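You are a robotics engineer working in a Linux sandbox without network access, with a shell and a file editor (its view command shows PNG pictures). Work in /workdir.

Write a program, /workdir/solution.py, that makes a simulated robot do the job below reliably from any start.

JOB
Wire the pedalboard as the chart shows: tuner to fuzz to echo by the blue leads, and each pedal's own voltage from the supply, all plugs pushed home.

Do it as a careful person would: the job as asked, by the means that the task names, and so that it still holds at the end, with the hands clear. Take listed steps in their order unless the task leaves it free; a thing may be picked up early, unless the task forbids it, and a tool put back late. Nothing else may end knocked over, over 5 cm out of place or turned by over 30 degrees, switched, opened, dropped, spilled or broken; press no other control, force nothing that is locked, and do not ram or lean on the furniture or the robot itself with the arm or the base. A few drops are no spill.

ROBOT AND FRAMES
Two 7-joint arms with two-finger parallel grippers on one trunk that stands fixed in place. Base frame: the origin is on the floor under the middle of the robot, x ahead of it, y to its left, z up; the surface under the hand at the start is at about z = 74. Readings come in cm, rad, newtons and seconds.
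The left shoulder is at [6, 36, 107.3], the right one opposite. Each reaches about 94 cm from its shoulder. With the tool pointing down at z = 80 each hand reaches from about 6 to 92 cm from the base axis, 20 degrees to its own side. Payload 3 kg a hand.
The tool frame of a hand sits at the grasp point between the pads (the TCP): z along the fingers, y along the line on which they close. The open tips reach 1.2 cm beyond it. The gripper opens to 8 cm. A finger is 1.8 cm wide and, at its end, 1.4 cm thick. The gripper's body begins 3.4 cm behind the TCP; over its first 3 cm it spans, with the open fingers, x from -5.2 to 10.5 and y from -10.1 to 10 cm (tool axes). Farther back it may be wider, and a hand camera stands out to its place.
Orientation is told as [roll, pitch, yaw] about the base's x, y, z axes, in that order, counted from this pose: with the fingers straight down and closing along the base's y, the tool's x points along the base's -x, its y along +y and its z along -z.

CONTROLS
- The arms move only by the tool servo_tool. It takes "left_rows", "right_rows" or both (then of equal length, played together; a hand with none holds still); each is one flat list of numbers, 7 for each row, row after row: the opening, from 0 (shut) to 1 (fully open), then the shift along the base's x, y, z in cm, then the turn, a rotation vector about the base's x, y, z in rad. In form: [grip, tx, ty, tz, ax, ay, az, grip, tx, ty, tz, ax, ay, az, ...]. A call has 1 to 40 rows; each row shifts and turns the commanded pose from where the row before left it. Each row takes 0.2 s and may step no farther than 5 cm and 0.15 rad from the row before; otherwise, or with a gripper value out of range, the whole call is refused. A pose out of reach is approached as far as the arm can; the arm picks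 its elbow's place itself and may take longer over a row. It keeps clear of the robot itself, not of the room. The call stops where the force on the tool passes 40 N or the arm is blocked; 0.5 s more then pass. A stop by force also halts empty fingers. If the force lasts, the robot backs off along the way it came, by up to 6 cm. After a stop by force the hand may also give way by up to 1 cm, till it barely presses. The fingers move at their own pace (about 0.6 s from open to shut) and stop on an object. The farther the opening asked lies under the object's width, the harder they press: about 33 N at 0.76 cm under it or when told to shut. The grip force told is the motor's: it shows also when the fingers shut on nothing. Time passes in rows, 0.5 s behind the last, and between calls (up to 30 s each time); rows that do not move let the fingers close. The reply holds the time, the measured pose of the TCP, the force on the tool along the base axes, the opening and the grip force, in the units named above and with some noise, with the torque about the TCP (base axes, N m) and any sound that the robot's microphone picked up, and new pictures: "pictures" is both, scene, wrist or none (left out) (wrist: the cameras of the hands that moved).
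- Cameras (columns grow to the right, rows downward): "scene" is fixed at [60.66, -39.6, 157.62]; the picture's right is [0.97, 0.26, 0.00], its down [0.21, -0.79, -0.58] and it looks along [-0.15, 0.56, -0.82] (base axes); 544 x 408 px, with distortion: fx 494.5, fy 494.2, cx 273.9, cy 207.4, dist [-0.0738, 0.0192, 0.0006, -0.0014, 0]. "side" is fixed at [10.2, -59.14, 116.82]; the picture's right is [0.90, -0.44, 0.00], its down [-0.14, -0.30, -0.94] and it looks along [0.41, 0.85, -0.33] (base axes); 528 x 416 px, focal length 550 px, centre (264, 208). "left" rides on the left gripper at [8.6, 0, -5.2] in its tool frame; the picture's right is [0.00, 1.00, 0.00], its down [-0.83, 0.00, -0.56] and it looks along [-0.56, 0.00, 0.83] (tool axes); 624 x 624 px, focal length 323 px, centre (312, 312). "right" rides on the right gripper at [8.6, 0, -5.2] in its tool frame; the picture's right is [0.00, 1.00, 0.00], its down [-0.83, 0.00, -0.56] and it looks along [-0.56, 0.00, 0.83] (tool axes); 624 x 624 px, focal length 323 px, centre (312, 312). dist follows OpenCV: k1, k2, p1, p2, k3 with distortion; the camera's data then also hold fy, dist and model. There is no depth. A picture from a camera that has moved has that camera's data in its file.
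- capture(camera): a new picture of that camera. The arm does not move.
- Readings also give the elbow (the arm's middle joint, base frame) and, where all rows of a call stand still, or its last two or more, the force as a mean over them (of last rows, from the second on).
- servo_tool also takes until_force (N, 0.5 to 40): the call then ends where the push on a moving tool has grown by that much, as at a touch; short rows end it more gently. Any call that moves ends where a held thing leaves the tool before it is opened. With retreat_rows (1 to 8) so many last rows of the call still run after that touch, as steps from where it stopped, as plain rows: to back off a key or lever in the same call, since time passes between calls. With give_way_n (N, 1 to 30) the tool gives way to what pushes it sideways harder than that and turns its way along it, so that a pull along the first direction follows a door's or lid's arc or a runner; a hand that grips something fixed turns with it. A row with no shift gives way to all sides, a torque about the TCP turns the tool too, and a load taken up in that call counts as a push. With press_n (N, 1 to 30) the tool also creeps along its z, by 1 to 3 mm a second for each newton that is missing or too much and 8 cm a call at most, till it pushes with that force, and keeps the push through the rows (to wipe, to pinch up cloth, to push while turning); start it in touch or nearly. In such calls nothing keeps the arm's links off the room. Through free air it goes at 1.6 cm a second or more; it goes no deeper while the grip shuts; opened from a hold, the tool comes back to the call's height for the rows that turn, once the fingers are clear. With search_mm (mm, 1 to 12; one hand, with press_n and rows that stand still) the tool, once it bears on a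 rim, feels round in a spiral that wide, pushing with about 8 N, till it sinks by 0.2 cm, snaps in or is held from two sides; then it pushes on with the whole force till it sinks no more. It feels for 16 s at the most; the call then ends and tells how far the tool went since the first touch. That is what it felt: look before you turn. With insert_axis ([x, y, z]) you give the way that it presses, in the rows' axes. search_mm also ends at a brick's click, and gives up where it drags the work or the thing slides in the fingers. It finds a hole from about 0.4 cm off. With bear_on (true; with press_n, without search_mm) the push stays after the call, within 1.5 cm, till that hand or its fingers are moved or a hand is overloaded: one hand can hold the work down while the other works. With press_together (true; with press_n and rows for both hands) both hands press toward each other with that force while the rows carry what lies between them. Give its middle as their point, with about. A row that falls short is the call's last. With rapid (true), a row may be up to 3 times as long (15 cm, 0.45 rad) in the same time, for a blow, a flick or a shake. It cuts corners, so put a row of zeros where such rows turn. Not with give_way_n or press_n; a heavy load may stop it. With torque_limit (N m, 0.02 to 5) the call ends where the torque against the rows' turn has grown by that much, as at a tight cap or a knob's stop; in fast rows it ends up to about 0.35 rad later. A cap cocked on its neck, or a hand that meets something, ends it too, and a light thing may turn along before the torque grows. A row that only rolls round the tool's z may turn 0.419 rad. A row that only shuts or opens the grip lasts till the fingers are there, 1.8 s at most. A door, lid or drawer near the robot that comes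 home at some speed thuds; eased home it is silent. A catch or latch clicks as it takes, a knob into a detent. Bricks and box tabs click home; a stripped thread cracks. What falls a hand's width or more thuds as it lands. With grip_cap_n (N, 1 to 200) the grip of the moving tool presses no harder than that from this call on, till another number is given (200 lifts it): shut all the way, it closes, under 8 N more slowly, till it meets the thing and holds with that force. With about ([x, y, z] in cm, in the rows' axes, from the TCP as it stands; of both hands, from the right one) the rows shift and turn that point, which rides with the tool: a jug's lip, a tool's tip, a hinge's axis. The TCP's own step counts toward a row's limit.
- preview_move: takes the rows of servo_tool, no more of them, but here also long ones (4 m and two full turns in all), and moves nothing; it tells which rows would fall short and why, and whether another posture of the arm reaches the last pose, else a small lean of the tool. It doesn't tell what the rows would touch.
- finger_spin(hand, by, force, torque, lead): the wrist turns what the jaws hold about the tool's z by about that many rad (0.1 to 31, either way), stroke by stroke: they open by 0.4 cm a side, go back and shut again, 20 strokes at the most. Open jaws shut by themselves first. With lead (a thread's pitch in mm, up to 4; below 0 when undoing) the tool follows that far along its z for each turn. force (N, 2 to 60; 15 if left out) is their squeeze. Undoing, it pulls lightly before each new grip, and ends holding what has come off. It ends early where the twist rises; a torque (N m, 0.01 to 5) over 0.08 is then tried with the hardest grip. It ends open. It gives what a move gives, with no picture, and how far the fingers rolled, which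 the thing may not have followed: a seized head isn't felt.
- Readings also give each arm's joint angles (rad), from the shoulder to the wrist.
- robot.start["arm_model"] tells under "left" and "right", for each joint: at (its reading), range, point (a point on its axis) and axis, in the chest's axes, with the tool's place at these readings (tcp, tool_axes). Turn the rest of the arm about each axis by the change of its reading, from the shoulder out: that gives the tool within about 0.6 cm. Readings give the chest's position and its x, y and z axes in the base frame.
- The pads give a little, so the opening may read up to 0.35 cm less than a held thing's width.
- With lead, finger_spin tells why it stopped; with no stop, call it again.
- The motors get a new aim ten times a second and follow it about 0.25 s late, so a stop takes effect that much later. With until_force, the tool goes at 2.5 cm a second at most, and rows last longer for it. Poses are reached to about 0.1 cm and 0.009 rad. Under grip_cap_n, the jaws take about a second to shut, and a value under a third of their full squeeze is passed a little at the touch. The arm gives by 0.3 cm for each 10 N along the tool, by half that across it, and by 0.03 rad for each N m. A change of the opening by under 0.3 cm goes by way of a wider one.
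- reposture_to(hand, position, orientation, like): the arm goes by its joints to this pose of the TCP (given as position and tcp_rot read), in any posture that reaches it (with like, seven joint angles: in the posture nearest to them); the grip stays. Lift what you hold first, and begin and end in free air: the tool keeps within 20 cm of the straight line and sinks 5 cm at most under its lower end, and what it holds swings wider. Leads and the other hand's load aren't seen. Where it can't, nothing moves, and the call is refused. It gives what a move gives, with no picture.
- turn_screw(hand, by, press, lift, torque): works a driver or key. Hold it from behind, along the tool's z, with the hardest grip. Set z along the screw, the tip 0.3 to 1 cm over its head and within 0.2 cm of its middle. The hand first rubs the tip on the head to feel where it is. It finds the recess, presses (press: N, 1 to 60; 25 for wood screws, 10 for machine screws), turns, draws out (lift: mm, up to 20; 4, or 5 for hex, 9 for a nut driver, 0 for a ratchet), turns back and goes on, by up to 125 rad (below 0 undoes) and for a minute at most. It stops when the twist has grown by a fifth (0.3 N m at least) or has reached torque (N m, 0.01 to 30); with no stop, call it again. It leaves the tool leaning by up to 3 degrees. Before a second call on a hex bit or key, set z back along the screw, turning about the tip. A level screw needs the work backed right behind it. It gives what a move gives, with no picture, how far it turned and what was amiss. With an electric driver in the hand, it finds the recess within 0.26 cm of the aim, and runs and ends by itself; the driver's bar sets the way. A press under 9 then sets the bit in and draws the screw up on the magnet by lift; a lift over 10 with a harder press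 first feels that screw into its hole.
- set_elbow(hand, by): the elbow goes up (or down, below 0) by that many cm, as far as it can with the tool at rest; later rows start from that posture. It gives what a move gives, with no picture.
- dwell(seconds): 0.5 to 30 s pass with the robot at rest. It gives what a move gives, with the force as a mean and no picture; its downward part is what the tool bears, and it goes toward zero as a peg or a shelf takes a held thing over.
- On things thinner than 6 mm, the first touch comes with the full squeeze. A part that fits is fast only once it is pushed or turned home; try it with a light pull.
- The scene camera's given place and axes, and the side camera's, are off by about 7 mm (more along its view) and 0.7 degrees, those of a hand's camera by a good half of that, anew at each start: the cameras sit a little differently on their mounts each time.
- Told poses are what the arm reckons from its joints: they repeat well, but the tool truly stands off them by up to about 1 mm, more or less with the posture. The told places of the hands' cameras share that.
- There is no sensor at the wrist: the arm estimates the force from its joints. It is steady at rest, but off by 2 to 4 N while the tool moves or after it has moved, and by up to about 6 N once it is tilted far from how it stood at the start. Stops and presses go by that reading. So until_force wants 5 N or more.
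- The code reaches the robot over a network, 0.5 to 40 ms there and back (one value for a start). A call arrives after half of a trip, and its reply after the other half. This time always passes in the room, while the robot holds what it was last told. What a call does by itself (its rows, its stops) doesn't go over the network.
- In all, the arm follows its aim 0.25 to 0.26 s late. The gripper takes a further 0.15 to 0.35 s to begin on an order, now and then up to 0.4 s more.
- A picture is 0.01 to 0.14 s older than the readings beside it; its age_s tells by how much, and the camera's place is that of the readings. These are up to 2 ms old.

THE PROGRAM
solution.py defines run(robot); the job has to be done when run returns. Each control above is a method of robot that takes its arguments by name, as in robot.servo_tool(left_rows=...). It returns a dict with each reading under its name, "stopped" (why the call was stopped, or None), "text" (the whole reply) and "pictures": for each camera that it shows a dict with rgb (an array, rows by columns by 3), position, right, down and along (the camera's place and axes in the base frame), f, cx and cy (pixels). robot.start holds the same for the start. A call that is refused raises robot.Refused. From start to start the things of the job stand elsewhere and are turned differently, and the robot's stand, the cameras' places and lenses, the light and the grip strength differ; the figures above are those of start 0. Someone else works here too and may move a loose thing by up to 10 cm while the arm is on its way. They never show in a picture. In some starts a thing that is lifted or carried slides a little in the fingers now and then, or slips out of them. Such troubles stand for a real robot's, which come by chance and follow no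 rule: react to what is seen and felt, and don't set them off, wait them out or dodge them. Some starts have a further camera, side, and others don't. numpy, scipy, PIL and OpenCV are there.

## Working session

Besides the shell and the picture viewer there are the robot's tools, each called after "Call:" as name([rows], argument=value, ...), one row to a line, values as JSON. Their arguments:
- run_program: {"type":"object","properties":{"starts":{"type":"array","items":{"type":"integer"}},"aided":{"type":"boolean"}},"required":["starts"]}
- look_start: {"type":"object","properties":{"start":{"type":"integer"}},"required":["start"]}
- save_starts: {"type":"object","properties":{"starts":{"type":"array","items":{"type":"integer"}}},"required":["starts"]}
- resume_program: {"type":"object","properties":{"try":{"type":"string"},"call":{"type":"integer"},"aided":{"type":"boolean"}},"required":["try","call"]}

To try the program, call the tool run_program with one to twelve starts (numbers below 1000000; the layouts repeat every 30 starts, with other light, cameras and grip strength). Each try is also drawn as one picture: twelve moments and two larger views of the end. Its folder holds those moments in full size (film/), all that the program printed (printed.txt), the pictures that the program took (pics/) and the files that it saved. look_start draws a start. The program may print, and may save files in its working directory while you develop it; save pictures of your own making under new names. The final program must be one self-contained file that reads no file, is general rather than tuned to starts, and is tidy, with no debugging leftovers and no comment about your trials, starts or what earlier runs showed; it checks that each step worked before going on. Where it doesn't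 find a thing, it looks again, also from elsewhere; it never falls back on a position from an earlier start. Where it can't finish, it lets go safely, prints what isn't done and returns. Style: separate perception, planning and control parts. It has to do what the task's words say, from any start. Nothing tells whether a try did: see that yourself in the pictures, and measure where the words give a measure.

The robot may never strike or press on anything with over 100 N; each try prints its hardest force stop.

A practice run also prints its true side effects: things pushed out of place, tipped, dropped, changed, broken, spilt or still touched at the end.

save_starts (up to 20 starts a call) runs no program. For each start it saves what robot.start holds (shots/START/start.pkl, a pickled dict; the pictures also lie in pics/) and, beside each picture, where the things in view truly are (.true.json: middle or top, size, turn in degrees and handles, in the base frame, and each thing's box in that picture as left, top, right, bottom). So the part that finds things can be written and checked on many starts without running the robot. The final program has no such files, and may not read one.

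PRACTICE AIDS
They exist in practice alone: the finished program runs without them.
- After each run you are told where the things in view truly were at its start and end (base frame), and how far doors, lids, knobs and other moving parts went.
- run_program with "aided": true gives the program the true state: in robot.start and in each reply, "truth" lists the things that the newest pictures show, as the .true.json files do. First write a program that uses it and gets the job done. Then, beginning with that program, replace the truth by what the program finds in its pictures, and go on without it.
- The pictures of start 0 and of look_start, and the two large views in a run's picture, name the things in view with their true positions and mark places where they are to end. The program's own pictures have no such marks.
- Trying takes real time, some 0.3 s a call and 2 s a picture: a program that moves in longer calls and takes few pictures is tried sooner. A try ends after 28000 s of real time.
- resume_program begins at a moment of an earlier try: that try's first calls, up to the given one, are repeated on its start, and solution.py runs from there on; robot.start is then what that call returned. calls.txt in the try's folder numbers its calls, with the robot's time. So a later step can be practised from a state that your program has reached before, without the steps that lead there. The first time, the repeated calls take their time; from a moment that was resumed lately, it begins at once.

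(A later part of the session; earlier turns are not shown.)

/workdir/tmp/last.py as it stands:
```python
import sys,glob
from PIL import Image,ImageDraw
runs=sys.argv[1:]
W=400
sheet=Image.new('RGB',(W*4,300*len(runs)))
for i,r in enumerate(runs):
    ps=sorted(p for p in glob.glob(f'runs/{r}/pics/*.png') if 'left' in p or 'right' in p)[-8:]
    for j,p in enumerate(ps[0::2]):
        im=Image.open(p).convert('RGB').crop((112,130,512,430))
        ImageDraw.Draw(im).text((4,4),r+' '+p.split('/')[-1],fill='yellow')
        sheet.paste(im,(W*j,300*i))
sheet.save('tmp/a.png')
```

View /workdir/tmp/a.png

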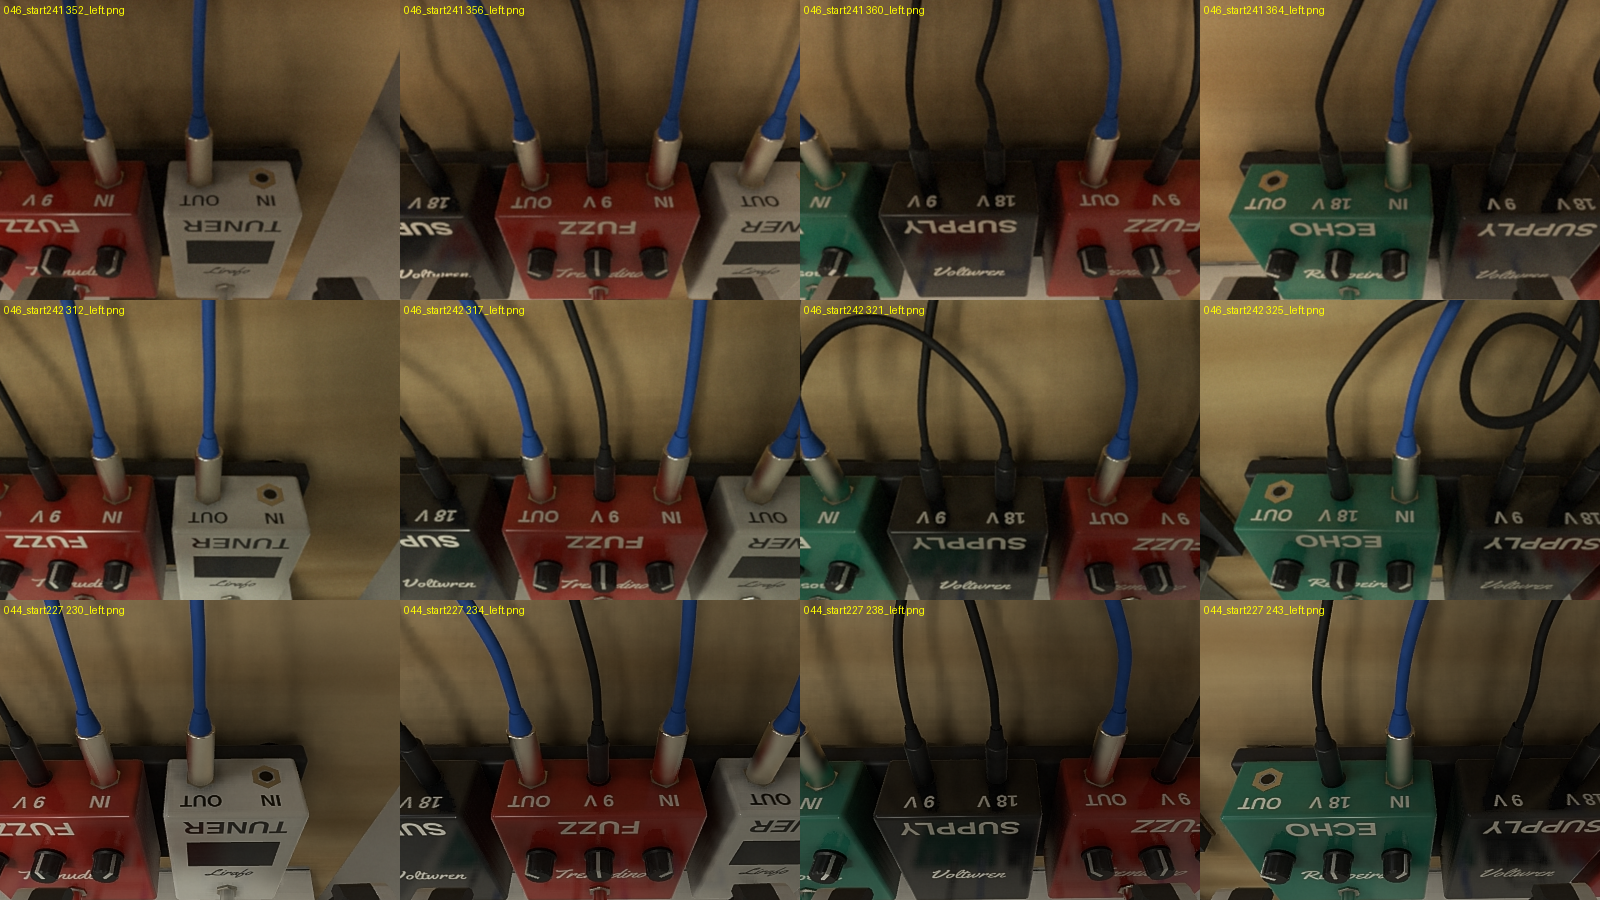

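View /workdir/tmp/b.png

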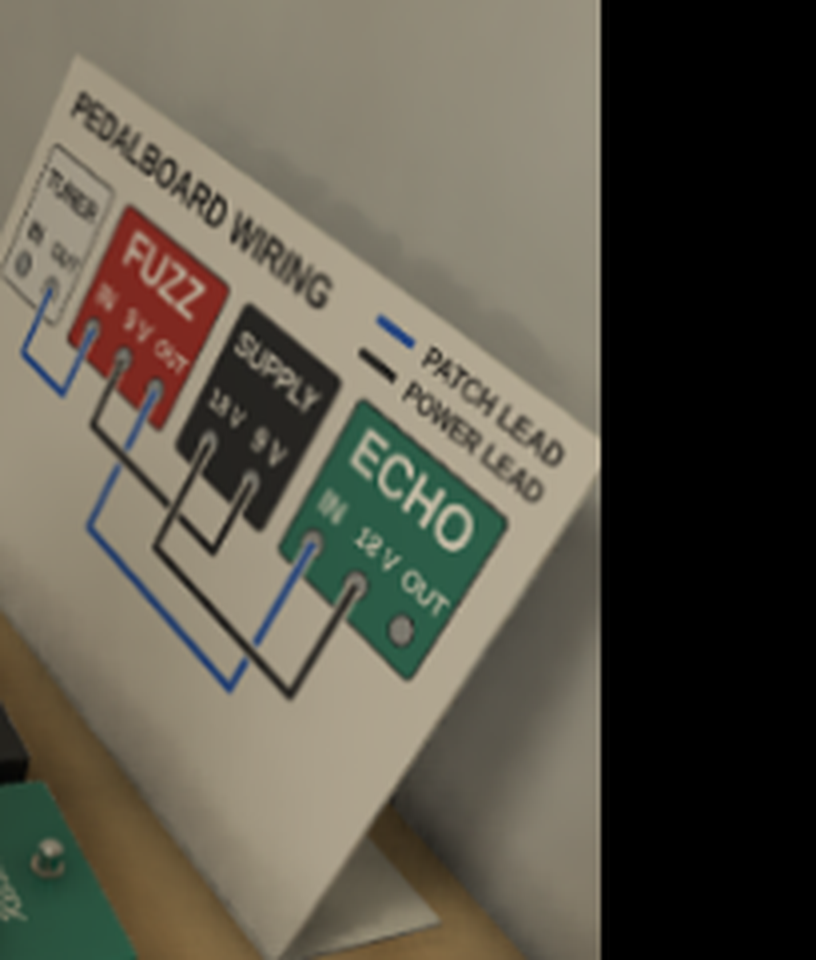

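Call:
run_program(starts=[245,246,247,248,249,250,251,252,253,255,256,257])

```text
start 245: the program ran to its end; ended at 561 s after 267 calls; force stops 0; side effects: none; picture: runs/047_start245/film.png
truly, at the start (base frame, cm): blue patch lead middle [55.4, 23.1, 74.6]; patch plug middle [54.5, 34.5, 74.7], turned -5.0 degrees; patch plug middle [57.4, 34.3, 74.7], turned -2.0 degrees; blue patch lead middle [65.2, 15.4, 74.3]; patch plug middle [66.6, 4.0, 74.7], turned 176.0 degrees; patch plug middle [62.4, 4.3, 74.7], turned 176.0 degrees; black power lead middle [65.2, 30.1, 74.3]; power plug middle [62.4, 40.2, 74.5], turned 4.0 degrees; power plug middle [66.6, 40.5, 74.5], turned 4.0 degrees; black power lead middle [57.5, 19.4, 74.3]; power plug middle [58.8, 9.0, 74.5], turned 173.0 degrees; power plug middle [53.1, 9.5, 74.5], turned 170.0 degrees; door lever middle [38.9, 60.1, 102.1], turned to -0.0 degrees (shut 0.0, open 40.0); fuse middle [62.5, -13.4, 76.0], turned -90.0 degrees; pilot bulb middle [62.5, -18.6, 76.5], turned -90.0 degrees; small valve middle [68.4, -13.4, 78.2], turned -30.0 degrees
truly, at the end (base frame, cm): blue patch lead middle [59.7, 13.4, 76.0]; patch plug middle [70.8, 20.0, 77.8], turned -93.0 degrees; patch plug middle [69.8, 4.9, 77.8], turned -94.0 degrees; blue patch lead middle [60.3, 30.3, 76.0]; patch plug middle [71.6, 32.4, 77.8], turned -94.0 degrees; patch plug middle [71.3, 27.2, 77.8], turned -94.0 degrees; black power lead middle [59.7, 8.9, 76.0]; power plug middle [69.8, 14.5, 77.8], turned -93.0 degrees; power plug middle [68.9, 1.3, 77.8], turned -94.0 degrees; black power lead middle [60.4, 18.0, 75.8]; power plug middle [70.4, 23.7, 77.8], turned -94.0 degrees; power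 plug middle [69.5, 10.5, 77.8], turned -94.0 degrees; door lever middle [38.9, 60.1, 102.1], turned to -0.0 degrees (shut 0.0, open 40.0); door middle [10.0, 60.1, 99.9], turned to 0.0 degrees (shut 0.0, open 100.0)
truly, parts that move: door lever turns from 0 (shut) to 40 (open) degrees: -0 at the start, -0 to -0 on the way, -0 at the end; door turns from 0 (shut) to 100 (open) degrees: 0 at the start, 0 to 0 on the way, 0 at the end
Taking a blue plug to fuzz in with the left hand.
Trouble: fuzz in is not where it was
Taking a blue plug to fuzz in with the left hand.
Taking a blue plug to tuner out with the left hand.
Taking a blue cord to a better place with the left hand.
Taking a black plug to fuzz 9 V with the left hand.
Taking a black plug to supply 9 V with the left hand.
Taking a black plug to a better place with the left hand.
Taking a blue plug to fuzz out with the left hand.
Taking a blue plug to echo in with the left hand.
Taking a black plug to supply 18 V with the left hand.
Taking a black plug to echo 18 V with the left hand.
The pedalboard is wired.

start 246: the program ran to its end; ended at 526 s after 234 calls; force stops 0; side effects: none; picture: runs/047_start246/film.png
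truly, at the start (base frame, cm): blue patch lead middle [39.4, 25.6, 74.5]; patch plug middle [39.6, 37.2, 74.7], turned -11.0 degrees; patch plug middle [43.7, 36.2, 74.7], turned -11.0 degrees; blue patch lead middle [49.4, 12.4, 74.3]; patch plug middle [51.4, 1.0, 74.7], turned 180.0 degrees; patch plug middle [47.2, 1.0, 74.7], turned 180.0 degrees; black power lead middle [59.3, 32.8, 74.3]; power plug middle [54.5, 41.9, 74.5], turned 19.0 degrees; power plug middle [58.4, 43.3, 74.5], turned 19.0 degrees; black power lead middle [38.4, 16.0, 74.3]; power plug middle [43.6, 7.0, 74.5], turned -162.0 degrees; power plug middle [39.6, 5.6, 74.5], turned -161.0 degrees; door lever middle [23.9, 60.1, 102.1], turned to -0.0 degrees (shut 0.0, open 40.0); small valve middle [53.4, -13.4, 78.2], turned -30.0 degrees; fuse middle [47.5, -13.4, 76.0], turned -90.0 degrees; rectifier valve middle [59.2, -13.4, 79.4], turned -65.0 degrees
truly, at the end (base frame, cm): blue patch lead middle [48.1, 28.8, 76.0]; patch plug middle [59.3, 31.3, 77.8], turned -91.0 degrees; patch plug middle [59.1, 26.1, 77.8], turned -91.0 degrees; blue patch lead middle [48.2, 11.4, 76.0]; patch plug middle [59.0, 18.9, 77.8], turned -91.0 degrees; patch plug middle [58.7, 3.7, 77.8], turned -92.0 degrees; black power lead middle [48.5, 7.7, 76.1]; power plug middle [58.2, 13.3, 77.9], turned -92.0 degrees; power plug middle [57.9, 0.1, 77.9], turned -95.0 degrees; black power lead middle [48.6, 15.9, 76.0]; power plug middle [58.4, 22.5, 77.8], turned -91.0 degrees; power plug middle [58.2, 9.4, 77.8], turned -92.0 degrees; door lever middle [23.9, 60.1, 102.1], turned to -0.0 degrees (shut 0.0, open 40.0); amplifier chassis middle [57.0, -40.0, 79.9], turned -90.0 degrees; pilot bulb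 middle [47.5, -18.6, 76.5], turned -90.0 degrees; small valve middle [53.4, -18.6, 78.2], turned -70.0 degrees
truly, parts that move: door lever turns from 0 (shut) to 40 (open) degrees: -0 at the start, -0 to -0 on the way, -0 at the end
Taking a blue plug to echo in with the left hand.
Taking a blue plug to fuzz out with the left hand.
Taking a blue plug to fuzz in with the left hand.
Taking a blue plug to tuner out with the left hand.
Taking a black plug to supply 9 V with the left hand.
Taking a black plug to fuzz 9 V with the left hand.
Dragging a black lead into the open with the left hand.
Taking a black plug to echo 18 V with the left hand.
Laying the lead in echo 18 V again with the left hand.
Taking a black plug to supply 18 V with the left hand.
Taking a black plug to echo 18 V with the left hand.
The pedalboard is wired.

start 247: the program ran to its end; ended at 388 s after 176 calls; force stops 0; side effects: none; picture: runs/047_start247/film.png
truly, at the start (base frame, cm): blue patch lead middle [56.7, 15.6, 74.3]; patch plug middle [49.7, 24.8, 74.7], turned 27.0 degrees; patch plug middle [53.4, 26.7, 74.7], turned 27.0 degrees; blue patch lead middle [57.7, 0.9, 74.3]; patch plug middle [63.8, -8.8, 74.7], turned -158.0 degrees; patch plug middle [59.9, -10.4, 74.7], turned -158.0 degrees; black power lead middle [62.9, 20.7, 74.3]; power plug middle [59.6, 30.6, 74.5], turned 7.0 degrees; power plug middle [63.7, 31.1, 74.5], turned 7.0 degrees; black power lead middle [48.5, 0.3, 74.3]; power plug middle [52.3, -9.4, 74.5], turned -170.0 degrees; power plug middle [48.2, -10.1, 74.5], turned -170.0 degrees; rectifier valve middle [69.2, -18.4, 79.4], turned -65.0 degrees; power valve middle [75.0, -18.4, 78.7], turned -50.0 degrees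; small valve middle [63.4, -18.4, 78.2], turned -30.0 degrees; power valve middle [75.0, -23.6, 78.7], turned -145.0 degrees
truly, at the end (base frame, cm): blue patch lead middle [59.6, 26.5, 76.0]; patch plug middle [70.8, 29.4, 77.8], turned -90.0 degrees; patch plug middle [70.8, 24.2, 77.8], turned -90.0 degrees; blue patch lead middle [60.2, 9.5, 76.0]; patch plug middle [70.8, 17.0, 77.8], turned -90.0 degrees; patch plug middle [70.8, 1.8, 77.8], turned -90.0 degrees; black power lead middle [60.5, 4.8, 75.9]; power plug middle [70.2, 11.4, 77.8], turned -89.0 degrees; power plug middle [70.1, -1.8, 77.8], turned -91.0 degrees; black power lead middle [60.5, 13.6, 76.1]; power plug middle [70.1, 20.6, 77.8], turned -89.0 degrees; power plug middle [70.2, 7.4, 77.8], turned -89.0 degrees; door lever middle [33.9, 55.1, 102.1], turned to -0.0 degrees (shut 0.0, open 40.0); door middle [5.0, 55.1, 99.9], turned to 0.0 degrees (shut 0.0, open 100.0)
truly, parts that move: door lever turns from 0 (shut) to 40 (open) degrees: -0 at the start, -0 to -0 on the way, -0 at the end; door turns from 0 (shut) to 100 (open) degrees: 0 at the start, 0 to 0 on the way, 0 at the end
Taking a blue plug to fuzz out with the left hand.
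Taking a blue plug to echo in with the left hand.
Taking a black plug to supply 18 V with the left hand.
Taking a black plug to echo 18 V with the left hand.
Taking a blue plug to fuzz in with the left hand.
Taking a blue plug to tuner out with the left hand.
Taking a black plug to supply 9 V with the left hand.
Taking a black plug to fuzz 9 V with the left hand.
The pedalboard is wired.

start 248: the program ran to its end; ended at 924 s after 399 calls; force stops 0; side effects: none; picture: runs/047_start248/film.png
truly, at the start (base frame, cm): blue patch lead middle [40.6, 29.8, 74.3]; patch plug middle [43.9, 40.9, 74.7], turned -28.0 degrees; patch plug middle [47.7, 38.9, 74.7], turned -28.0 degrees; blue patch lead middle [55.2, 18.4, 74.5]; patch plug middle [56.3, 6.9, 74.7], turned 178.0 degrees; patch plug middle [52.1, 7.4, 74.7], turned 175.0 degrees; black power lead middle [56.3, 20.5, 74.4]; power plug middle [49.0, 28.8, 74.6], turned 33.0 degrees; power plug middle [56.2, 31.2, 74.5], turned 14.0 degrees; black power lead middle [44.5, 15.4, 74.3]; power plug middle [46.2, 5.1, 74.5], turned 178.0 degrees; power plug middle [42.0, 5.2, 74.5], turned 178.0 degrees; door lever middle [28.9, 60.1, 102.1], turned to -0.0 degrees (shut 0.0, open 40.0); small valve middle [58.4, -13.4, 78.2], turned -30.0 degrees; fuse middle [52.5, -13.4, 76.0], turned -90.0 degrees; rectifier valve middle [64.2, -13.4, 79.4], turned -65.0 degrees
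truly, at the end (base frame, cm): blue patch lead middle [50.8, 20.4, 76.0]; patch plug middle [62.3, 26.5, 77.8], turned -96.0 degrees; patch plug middle [60.5, 11.4, 77.8], turned -97.0 degrees; blue patch lead middle [52.4, 37.4, 75.8]; patch plug middle [63.8, 38.8, 77.8], turned -97.0 degrees; patch plug middle [63.1, 33.6, 77.8], turned -97.0 degrees; black power lead middle [51.6, 24.4, 76.0]; power plug middle [62.1, 30.1, 77.8], turned -96.0 degrees; power plug middle [60.5, 17.0, 77.8], turned -97.0 degrees; black power lead middle [50.6, 15.8, 76.0]; power plug middle [61.0, 21.0, 77.8], turned -97.0 degrees; power plug middle [59.4, 7.9, 77.8], turned -97.0 degrees; door lever middle [28.9, 60.1, 102.1], turned to -0.0 degrees (shut 0.0, open 40.0); amplifier chassis middle [62.0, -40.0, 79.9], turned -90.0 degrees
truly, parts that move: door lever turns from 0 (shut) to 40 (open) degrees: -0 at the start, -0 to -0 on the way, -0 at the end
Taking a blue cord to a better place with the left hand.
Taking a blue plug to fuzz out with the left hand.
Taking a blue plug to echo in with the left hand.
Taking a black plug to supply 9 V with the left hand.
Taking a black plug to fuzz 9 V with the left hand.
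Taking a blue plug to fuzz in with the left hand.
Laying the lead in fuzz in again with the left hand.
Laying the lead in fuzz in again with the left hand.
Taking a black plug to supply 18 V with the left hand.
Taking a black plug to echo 18 V with the left hand.
Taking a blue plug to fuzz in with the left hand.
Laying the lead in fuzz in again with the left hand.
Laying the lead in fuzz in again with the left hand.
Taking a blue plug to tuner out with the left hand.
Laying the lead in tuner out again with the left hand.
Laying the lead in tuner out again with the left hand.
Taking a blue plug to fuzz in with the left hand.
Taking a blue plug to tuner out with the left hand.
The pedalboard is wired.

start 249: the program ran to its end; ended at 619 s after 267 calls; force stops 0; side effects: none; picture: runs/047_start249/film.png
truly, at the start (base frame, cm): blue patch lead middle [36.4, 18.7, 74.3]; patch plug middle [39.0, 30.1, 74.7], turned -21.0 degrees; patch plug middle [42.5, 28.4, 74.7], turned -22.0 degrees; blue patch lead middle [51.0, 8.9, 74.5]; patch plug middle [52.7, -2.6, 74.7], turned 178.0 degrees; patch plug middle [48.6, -2.4, 74.7], turned 177.0 degrees; black power lead middle [47.3, 12.0, 74.3]; power plug middle [47.7, 22.1, 74.5], turned -13.0 degrees; power plug middle [51.4, 21.9, 74.5], turned -16.0 degrees; black power lead middle [41.8, 6.5, 74.4]; power plug middle [44.8, -3.2, 74.5], turned -173.0 degrees; power plug middle [41.1, -4.1, 74.5], turned -175.0 degrees; rectifier valve middle [59.2, -18.4, 79.4], turned -65.0 degrees; power valve middle [65.0, -18.4, 78.7], turned -50.0 degrees; small valve middle [53.4, -18.4, 78.2], turned -30.0 degrees; power valve middle [65.0, -23.6, 78.7], turned -145.0 degrees
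truly, at the end (base frame, cm): blue patch lead middle [45.0, 19.0, 76.1]; patch plug middle [55.5, 23.8, 77.8], turned -80.0 degrees; patch plug middle [56.4, 18.7, 77.8], turned -80.0 degrees; blue patch lead middle [48.6, 2.1, 76.0]; patch plug middle [57.7, 11.6, 77.8], turned -80.0 degrees; patch plug middle [60.3, -3.4, 77.8], turned -80.0 degrees; black power lead middle [49.6, -2.1, 76.2]; power plug middle [58.0, 5.9, 77.8], turned -79.0 degrees; power plug middle [60.3, -7.0, 77.8], turned -80.0 degrees; black power lead middle [48.2, 6.2, 76.7]; power plug middle [58.7, 2.0, 77.8], turned 100.0 degrees; power plug middle [56.4, 15.0, 77.9], turned 101.0 degrees; door lever middle [23.9, 55.1, 102.1], turned to -0.0 degrees (shut 0.0, open 40.0); amplifier chassis middle [57.0, -45.0, 79.9], turned -90.0 degrees; pilot bulb middle [47.5, -23.6, 76.5], turned -90.0 degrees; small valve middle [53.4, -23.6, 78.2], turned -70.0 degrees
truly, parts that move: door lever turns from 0 (shut) to 40 (open) degrees: -0 at the start, -0 to -0 on the way, -0 at the end
Taking a blue plug to echo in with the left hand.
Taking a blue plug to fuzz out with the left hand.
Taking a black plug to supply 9 V with the left hand.
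Trouble: something is in the way of the fingers
Taking a black plug to supply 9 V with the left hand.
Trouble: something is in the way of the fingers
Taking a black plug to supply 18 V with the left hand.
Taking a black plug to echo 18 V with the left hand.
Taking a blue plug to fuzz in with the left hand.
Taking a blue plug to tuner out with the left hand.
Taking a black cord to a better place with the left hand.
Taking a black plug to fuzz 9 V with the left hand.
Laying the lead in fuzz 9 V again with the left hand.
Taking a black plug to supply 9 V with the left hand.
Taking a black plug to fuzz 9 V with the left hand.
The pedalboard is wired.

start 250: the program ran to its end; ended at 384 s after 178 calls; force stops 0; side effects: none; picture: runs/047_start250/film.png
truly, at the start (base frame, cm): blue patch lead middle [42.7, 28.7, 74.5]; patch plug middle [43.6, 40.3, 74.7], turned -14.0 degrees; patch plug middle [47.5, 39.0, 74.7], turned -16.0 degrees; blue patch lead middle [55.6, 11.7, 74.5]; patch plug middle [56.5, 0.2, 74.7], turned 175.0 degrees; patch plug middle [52.4, 0.7, 74.7], turned 174.0 degrees; black power lead middle [57.0, 22.8, 74.3]; power plug middle [51.4, 31.7, 74.5], turned 21.0 degrees; power plug middle [55.3, 33.2, 74.5], turned 21.0 degrees; black power lead middle [43.7, 17.0, 74.3]; power plug middle [48.2, 7.7, 74.5], turned -166.0 degrees; power plug middle [44.1, 6.5, 74.5], turned -166.0 degrees; door lever middle [28.9, 60.1, 102.1], turned to -0.0 degrees (shut 0.0, open 40.0); fuse middle [52.5, -13.4, 76.0], turned -90.0 degrees; small valve middle [58.4, -13.4, 78.2], turned -30.0 degrees; pilot bulb middle [52.5, -18.6, 76.5], turned -90.0 degrees
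truly, at the end (base frame, cm): blue patch lead middle [54.7, 32.6, 76.0]; patch plug middle [66.2, 33.4, 77.8], turned -99.0 degrees; patch plug middle [65.3, 28.3, 77.8], turned -99.0 degrees; blue patch lead middle [52.4, 15.4, 76.0]; patch plug middle [64.1, 21.2, 77.8], turned -99.0 degrees; patch plug middle [61.6, 6.2, 77.8], turned -100.0 degrees; black power lead middle [53.4, 19.7, 75.9]; power plug middle [64.1, 24.9, 77.8], turned -99.0 degrees; power plug middle [61.9, 11.9, 77.8], turned -100.0 degrees; black power lead middle [51.9, 11.2, 76.1]; power plug middle [62.6, 15.8, 77.9], turned -99.0 degrees; power plug middle [60.3, 2.8, 77.8], turned -100.0 degrees; door lever middle [28.9, 60.1, 102.1], turned to -0.0 degrees (shut 0.0, open 40.0); amplifier chassis middle [62.0, -40.0, 79.9], turned -90.0 degrees
truly, parts that move: door lever turns from 0 (shut) to 40 (open) degrees: -0 at the start, -0 to -0 on the way, -0 at the end
Taking a blue plug to echo in with the left hand.
Taking a blue plug to fuzz out with the left hand.
Taking a black plug to supply 9 V with the left hand.
Taking a black plug to fuzz 9 V with the left hand.
Taking a blue plug to fuzz in with the left hand.
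Taking a blue plug to tuner out with the left hand.
Taking a black plug to supply 18 V with the left hand.
Taking a black plug to echo 18 V with the left hand.
The pedalboard is wired.

start 251: the program ran to its end; ended at 503 s after 226 calls; force stops 0; side effects: none; picture: runs/047_start251/film.png
truly, at the start (base frame, cm): blue patch lead middle [51.4, 22.2, 74.6]; patch plug middle [47.7, 33.1, 74.7], turned 9.0 degrees; patch plug middle [51.8, 33.8, 74.7], turned 8.0 degrees; blue patch lead middle [61.2, 4.5, 74.3]; patch plug middle [62.5, -7.0, 74.7], turned 176.0 degrees; patch plug middle [58.3, -6.7, 74.7], turned 176.0 degrees; black power lead middle [55.3, 14.8, 74.3]; power plug middle [58.5, 24.3, 74.6], turned -33.0 degrees; power plug middle [60.9, 23.7, 74.5], turned -22.0 degrees; black power lead middle [47.9, -0.4, 74.3]; power plug middle [51.7, -10.2, 74.5], turned -170.0 degrees; power plug middle [47.6, -10.9, 74.5], turned -170.0 degrees; fuse middle [57.5, -18.4, 76.0], turned -90.0 degrees; small valve middle [63.4, -18.4, 78.2], turned -30.0 degrees; door lever middle [33.9, 55.1, 102.1], turned to -0.0 degrees (shut 0.0, open 40.0); pilot bulb middle [57.5, -23.6, 76.5], turned -90.0 degrees
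truly, at the end (base frame, cm): blue patch lead middle [54.8, 9.8, 76.0]; patch plug middle [65.8, 16.6, 77.8], turned -92.0 degrees; patch plug middle [65.0, 1.5, 77.8], turned -93.0 degrees; blue patch lead middle [55.1, 26.9, 76.1]; patch plug middle [66.4, 29.0, 77.8], turned -93.0 degrees; patch plug middle [66.1, 23.8, 77.8], turned -93.0 degrees; black power lead middle [55.3, 13.8, 76.1]; power plug middle [65.3, 20.2, 77.8], turned -92.0 degrees; power plug middle [64.6, 7.1, 77.8], turned -93.0 degrees; black power lead middle [54.8, 5.1, 76.0]; power plug middle [64.8, 11.1, 77.8], turned -92.0 degrees; power plug middle [64.2, -2.1, 77.8], turned -93.0 degrees; door lever middle [33.9, 55.1, 102.1], turned to -0.0 degrees (shut 0.0, open 40.0); door middle [5.0, 55.1, 99.9], turned to 0.0 degrees (shut 0.0, open 100.0)
truly, parts that move: door lever turns from 0 (shut) to 40 (open) degrees: -0 at the start, -0 to -0 on the way, -0 at the end; door turns from 0 (shut) to 100 (open) degrees: 0 at the start, 0 to 0 on the way, 0 at the end
Taking a blue plug to fuzz out with the left hand.
Taking a blue plug to echo in with the left hand.
Dragging a black lead into the open with the left hand.
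Taking a blue cord to a better place with the left hand.
Dragging a black lead into the open with the right hand.
Taking a black plug to supply 18 V with the left hand.
Taking a black plug to echo 18 V with the left hand.
Taking a black plug to supply 9 V with the left hand.
Taking a black plug to fuzz 9 V with the left hand.
Taking a blue plug to fuzz in with the left hand.
Taking a blue plug to tuner out with the left hand.
The pedalboard is wired.

start 252: the program ran to its end; ended at 586 s after 261 calls; force stops 0; side effects: none; picture: runs/047_start252/film.png
truly, at the start (base frame, cm): blue patch lead middle [49.0, 27.1, 74.5]; patch plug middle [47.2, 38.4, 74.7], turned -2.0 degrees; patch plug middle [51.4, 38.5, 74.7], turned -2.0 degrees; blue patch lead middle [57.5, 15.5, 74.3]; patch plug middle [61.4, 4.6, 74.7], turned -171.0 degrees; patch plug middle [57.2, 3.9, 74.7], turned -171.0 degrees; black power lead middle [59.8, 34.7, 74.3]; power plug middle [55.9, 44.4, 74.5], turned 11.0 degrees; power plug middle [60.0, 45.2, 74.5], turned 11.0 degrees; black power lead middle [47.5, 19.4, 74.3]; power plug middle [51.5, 9.8, 74.5], turned -173.0 degrees; power plug middle [47.3, 8.9, 74.5], turned -169.0 degrees; door lever middle [33.9, 65.1, 102.1], turned to -0.0 degrees (shut 0.0, open 40.0); small valve middle [63.4, -8.4, 78.2], turned -30.0 degrees; rectifier valve middle [69.2, -8.4, 79.4], turned -65.0 degrees; fuse middle [57.5, -8.4, 76.0], turned -90.0 degrees
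truly, at the end (base frame, cm): blue patch lead middle [53.2, 30.7, 76.0]; patch plug middle [64.2, 34.0, 77.8], turned -87.0 degrees; patch plug middle [64.5, 28.8, 77.8], turned -87.0 degrees; blue patch lead middle [54.7, 13.4, 76.0]; patch plug middle [64.9, 21.6, 77.8], turned -87.0 degrees; patch plug middle [65.7, 6.4, 77.8], turned -87.0 degrees; black power lead middle [55.2, 8.9, 76.1]; power plug middle [64.5, 15.9, 77.9], turned -86.0 degrees; power plug middle [65.2, 2.8, 77.8], turned -87.0 degrees; black power lead middle [54.8, 17.8, 76.0]; power plug middle [64.1, 25.1, 77.8], turned -87.0 degrees; power plug middle [64.7, 11.9, 77.8], turned -87.0 degrees; door lever middle [33.9, 65.1, 102.1], turned to -0.0 degrees (shut 0.0, open 40.0)
truly, parts that move: door lever turns from 0 (shut) to 40 (open) degrees: -0 at the start, -0 to -0 on the way, -0 at the end; door turns from 0 (shut) to 100 (open) degrees: 0 at the start, 0 to 0 on the way, 0 at the end
Taking a blue plug to echo in with the left hand.
Taking a blue plug to fuzz out with the left hand.
Taking a blue plug to fuzz in with the left hand.
Taking a blue plug to tuner out with the left hand.
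Taking a black plug to supply 9 V with the left hand.
Trouble: something is in the way of the fingers
Taking a black plug to supply 18 V with the left hand.
Laying the lead in supply 18 V again with the left hand.
Taking a black plug to supply 18 V with the left hand.
Taking a black plug to echo 18 V with the left hand.
Taking a black cord to a better place with the left hand.
Taking a black plug to supply 9 V with the left hand.
Taking a black plug to fuzz 9 V with the left hand.
The pedalboard is wired.

start 253: the program ran to its end; ended at 446 s after 197 calls; force stops 0; side effects: none; picture: runs/047_start253/film.png
truly, at the start (base frame, cm): blue patch lead middle [37.3, 19.9, 74.3]; patch plug middle [38.0, 31.4, 74.7], turned -14.0 degrees; patch plug middle [42.1, 30.4, 74.7], turned -14.0 degrees; blue patch lead middle [48.1, 3.6, 74.5]; patch plug middle [52.6, -7.1, 74.7], turned -168.0 degrees; patch plug middle [48.0, -8.0, 74.7], turned -172.0 degrees; black power lead middle [53.2, 13.0, 74.3]; power plug middle [49.8, 23.0, 74.5], turned 7.0 degrees; power plug middle [54.0, 23.3, 74.5], turned 6.0 degrees; black power lead middle [45.5, 0.9, 74.3]; power plug middle [43.8, -9.4, 74.5], turned 159.0 degrees; power plug middle [39.9, -7.9, 74.5], turned 159.0 degrees; door lever middle [23.9, 55.1, 102.1], turned to -0.0 degrees (shut 0.0, open 40.0); rectifier valve middle [59.2, -18.4, 79.4], turned -65.0 degrees; small valve middle [53.4, -18.4, 78.2], turned -30.0 degrees; fuse middle [47.5, -18.4, 76.0], turned -90.0 degrees
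truly, at the end (base frame, cm): blue patch lead middle [48.3, 26.3, 76.0]; blue patch lead middle [47.2, 8.9, 76.0]; patch plug middle [58.5, 15.6, 77.8], turned -95.0 degrees; patch plug middle [57.0, 0.5, 77.8], turned -96.0 degrees; black power lead middle [47.0, 4.7, 76.2]; power plug middle [57.3, 10.1, 77.8], turned -95.0 degrees; power plug middle [56.1, -3.0, 77.8], turned -96.0 degrees; black power lead middle [47.9, 13.5, 75.9]; power plug middle [56.9, 6.2, 77.8], turned -96.0 degrees; door lever middle [23.9, 55.1, 102.1], turned to -0.0 degrees (shut 0.0, open 40.0); amplifier chassis middle [57.0, -45.0, 79.9], turned -90.0 degrees; pilot bulb middle [47.5, -23.6, 76.5], turned -90.0 degrees; small valve middle [53.4, -23.6, 78.2], turned -70.0 degrees; fuse middle [47.5, -18.4, 76.0], turned -90.0 degrees; small valve middle [53.4, -18.4, 78.2], turned -30.0 degrees
truly, parts that move: door lever turns from 0 (shut) to 40 (open) degrees: -0 at the start, -0 to -0 on the way, -0 at the end
Taking a blue plug to echo in with the left hand.
Taking a blue plug to fuzz out with the left hand.
Taking a black cord to a better place with the left hand.
Taking a black plug to supply 9 V with the left hand.
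Taking a black plug to fuzz 9 V with the left hand.
Taking a black plug to supply 18 V with the left hand.
Taking a black plug to echo 18 V with the left hand.
Taking a blue plug to fuzz in with the left hand.
Taking a blue plug to tuner out with the left hand.
The pedalboard is wired.

start 255: the program ran to its end; ended at 375 s after 176 calls; force stops 0; side effects: none; picture: runs/047_start255/film.png
truly, at the start (base frame, cm): blue patch lead middle [53.0, 27.8, 74.3]; patch plug middle [49.1, 38.7, 74.7], turned 9.0 degrees; patch plug middle [53.3, 39.4, 74.7], turned 9.0 degrees; blue patch lead middle [54.5, 11.3, 74.3]; patch plug middle [63.2, 3.8, 74.7], turned -142.0 degrees; patch plug middle [59.9, 1.2, 74.7], turned -141.0 degrees; black power lead middle [62.2, 26.4, 74.3]; power plug middle [63.3, 36.8, 74.5], turned -18.0 degrees; power plug middle [67.3, 35.5, 74.5], turned -18.0 degrees; black power lead middle [47.3, 21.4, 74.3]; power plug middle [55.0, 13.7, 74.6], turned -147.0 degrees; power plug middle [48.2, 10.7, 74.5], turned -162.0 degrees; rectifier valve middle [69.2, -13.4, 79.4], turned -65.0 degrees; small valve middle [63.4, -13.4, 78.2], turned -30.0 degrees; door lever middle [33.9, 60.1, 102.1], turned to -0.0 degrees (shut 0.0, open 40.0); small valve middle [63.4, -18.6, 78.2], turned -70.0 degrees
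truly, at the end (base frame, cm): blue patch lead middle [60.5, 29.5, 76.0]; patch plug middle [71.8, 31.8, 77.8], turned -92.0 degrees; patch plug middle [71.6, 26.6, 77.8], turned -92.0 degrees; blue patch lead middle [60.4, 12.5, 76.1]; patch plug middle [71.3, 19.4, 77.8], turned -92.0 degrees; patch plug middle [70.7, 4.3, 77.8], turned -92.0 degrees; black power lead middle [60.6, 7.9, 76.1]; power plug middle [70.5, 13.9, 77.8], turned -92.0 degrees; power plug middle [70.0, 0.7, 77.8], turned -92.0 degrees; black power lead middle [60.9, 16.6, 75.9]; power plug middle [70.8, 23.1, 77.8], turned -92.0 degrees; power plug middle [70.3, 9.9, 77.8], turned -92.0 degrees; door lever middle [33.9, 60.1, 102.1], turned to -0.0 degrees (shut 0.0, open 40.0); door middle [5.0, 60.1, 99.9], turned to 0.0 degrees (shut 0.0, open 100.0)
truly, parts that move: door lever turns from 0 (shut) to 40 (open) degrees: -0 at the start, -0 to -0 on the way, -0 at the end; door turns from 0 (shut) to 100 (open) degrees: 0 at the start, 0 to 0 on the way, 0 at the end
Taking a black plug to supply 9 V with the left hand.
Taking a black plug to fuzz 9 V with the left hand.
Taking a blue plug to fuzz out with the left hand.
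Taking a blue plug to echo in with the left hand.
Taking a black plug to supply 18 V with the left hand.
Taking a black plug to echo 18 V with the left hand.
Taking a blue plug to fuzz in with the left hand.
Taking a blue plug to tuner out with the left hand.
The pedalboard is wired.

start 256: the program ran to its end; ended at 473 s after 219 calls; force stops 0; side effects: none; picture: runs/047_start256/film.png
truly, at the start (base frame, cm): blue patch lead middle [60.5, 10.0, 74.9]; patch plug middle [58.8, 21.4, 74.7], turned -4.0 degrees; patch plug middle [62.8, 21.2, 74.7], turned -3.0 degrees; blue patch lead middle [70.1, 2.9, 74.3]; patch plug middle [72.7, -8.4, 74.7], turned -177.0 degrees; patch plug middle [68.5, -8.6, 74.7], turned -177.0 degrees; black power lead middle [70.4, 28.4, 74.3]; power plug middle [68.9, 38.8, 74.5], turned -3.0 degrees; power plug middle [73.1, 38.6, 74.5], turned -3.0 degrees; black power lead middle [64.5, 14.5, 74.3]; power plug middle [62.4, 4.2, 74.5], turned 157.0 degrees; power plug middle [58.6, 5.8, 74.5], turned 157.0 degrees; door lever middle [43.9, 55.1, 102.1], turned to -0.0 degrees (shut 0.0, open 40.0); pilot bulb middle [67.5, -23.6, 76.5], turned -90.0 degrees; fuse middle [67.5, -18.4, 76.0], turned -90.0 degrees; small valve middle [73.4, -18.4, 78.2], turned -30.0 degrees
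truly, at the end (base frame, cm): blue patch lead middle [66.9, 22.4, 76.0]; patch plug middle [78.2, 24.4, 77.8], turned -93.0 degrees; patch plug middle [77.9, 19.2, 77.8], turned -93.0 degrees; blue patch lead middle [66.5, 5.2, 76.0]; patch plug middle [77.5, 12.0, 77.8], turned -93.0 degrees; patch plug middle [76.7, -3.2, 77.8], turned -93.0 degrees; black power lead middle [66.6, 0.6, 76.1]; power plug middle [76.6, 6.4, 77.8], turned -93.0 degrees; power plug middle [75.9, -6.7, 77.8], turned -94.0 degrees; black power lead middle [67.1, 9.8, 75.8]; power plug middle [77.1, 15.6, 77.8], turned -93.0 degrees; power plug middle [76.4, 2.5, 77.8], turned -93.0 degrees; door lever middle [43.9, 55.1, 102.1], turned to -0.0 degrees (shut 0.0, open 40.0); door middle [15.0, 55.1, 99.9], turned to 0.0 degrees (shut 0.0, open 100.0)
truly, parts that move: door lever turns from 0 (shut) to 40 (open) degrees: -0 at the start, -0 to -0 on the way, -0 at the end; door turns from 0 (shut) to 100 (open) degrees: 0 at the start, 0 to 0 on the way, 0 at the end
Taking a blue cord to a better place with the left hand.
Taking a blue plug to tuner out with the left hand.
Taking a blue plug to fuzz in with the left hand.
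Taking a black plug to fuzz 9 V with the left hand.
Taking a black plug to supply 9 V with the left hand.
Taking a blue plug to fuzz out with the left hand.
Taking a blue plug to echo in with the right hand.
Taking a black plug to supply 18 V with the left hand.
Taking a black plug to echo 18 V with the right hand.
The pedalboard is wired.

start 257: the program ran to its end; ended at 533 s after 237 calls; force stops 0; side effects: none; picture: runs/047_start257/film.png
truly, at the start (base frame, cm): blue patch lead middle [56.8, 20.1, 74.5]; patch plug middle [49.7, 29.2, 74.7], turned 27.0 degrees; patch plug middle [53.5, 31.1, 74.7], turned 28.0 degrees; blue patch lead middle [64.3, 2.1, 74.5]; patch plug middle [62.7, -9.3, 74.7], turned 162.0 degrees; patch plug middle [58.7, -8.0, 74.7], turned 160.0 degrees; black power lead middle [63.4, 15.3, 74.3]; power plug middle [60.6, 24.8, 74.6], turned 0.0 degrees; power plug middle [62.5, 25.8, 74.5], turned 15.0 degrees; black power lead middle [52.0, 5.3, 74.3]; power plug middle [53.5, -5.0, 74.5], turned 177.0 degrees; power plug middle [49.3, -4.8, 74.5], turned 177.0 degrees; door lever middle [33.9, 55.1, 102.1], turned to -0.0 degrees (shut 0.0, open 40.0); small valve middle [63.4, -18.4, 78.2], turned -30.0 degrees; rectifier valve middle [69.2, -18.4, 79.4], turned -65.0 degrees; fuse middle [57.5, -18.4, 76.0], turned -90.0 degrees
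truly, at the end (base frame, cm): blue patch lead middle [54.4, 24.9, 76.0]; patch plug middle [65.5, 27.8, 77.8], turned -90.0 degrees; patch plug middle [65.6, 22.6, 77.8], turned -89.0 degrees; blue patch lead middle [55.1, 7.6, 76.0]; patch plug middle [65.6, 15.4, 77.8], turned -89.0 degrees; patch plug middle [65.8, 0.3, 77.8], turned -90.0 degrees; black power lead middle [55.4, 12.5, 76.1]; power plug middle [65.0, 5.8, 77.8], turned 92.0 degrees; power plug middle [65.0, 19.0, 77.8], turned 91.0 degrees; black power lead middle [55.4, 3.4, 76.3]; power plug middle [65.0, 9.8, 77.9], turned -89.0 degrees; power plug middle [65.1, -3.4, 77.8], turned -90.0 degrees; door lever middle [33.9, 55.1, 102.1], turned to -0.0 degrees (shut 0.0, open 40.0); door middle [5.0, 55.1, 99.9], turned to 0.0 degrees (shut 0.0, open 100.0)
truly, parts that move: door lever turns from 0 (shut) to 40 (open) degrees: -0 at the start, -0 to -0 on the way, -0 at the end; door turns from 0 (shut) to 100 (open) degrees: 0 at the start, 0 to 0 on the way, 0 at the end
Taking a blue plug to a better place with the left hand.
Dragging a blue lead into the open with the left hand.
Taking a black cord to a better place with the left hand.
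Taking a blue plug to echo in with the left hand.
Taking a blue plug to fuzz out with the left hand.
Dragging a black lead into the open with the left hand.
Taking a black plug to supply 9 V with the left hand.
Taking a black plug to fuzz 9 V with the left hand.
Taking a blue plug to fuzz in with the left hand.
Taking a blue plug to tuner out with the left hand.
Taking a black plug to supply 18 V with the left hand.
Taking a black plug to echo 18 V with the left hand.
The pedalboard is wired.
```

```bash
cd /workdir && python tmp/last.py 047_start253 047_start248 047_start246
```

```text
(no output)
```

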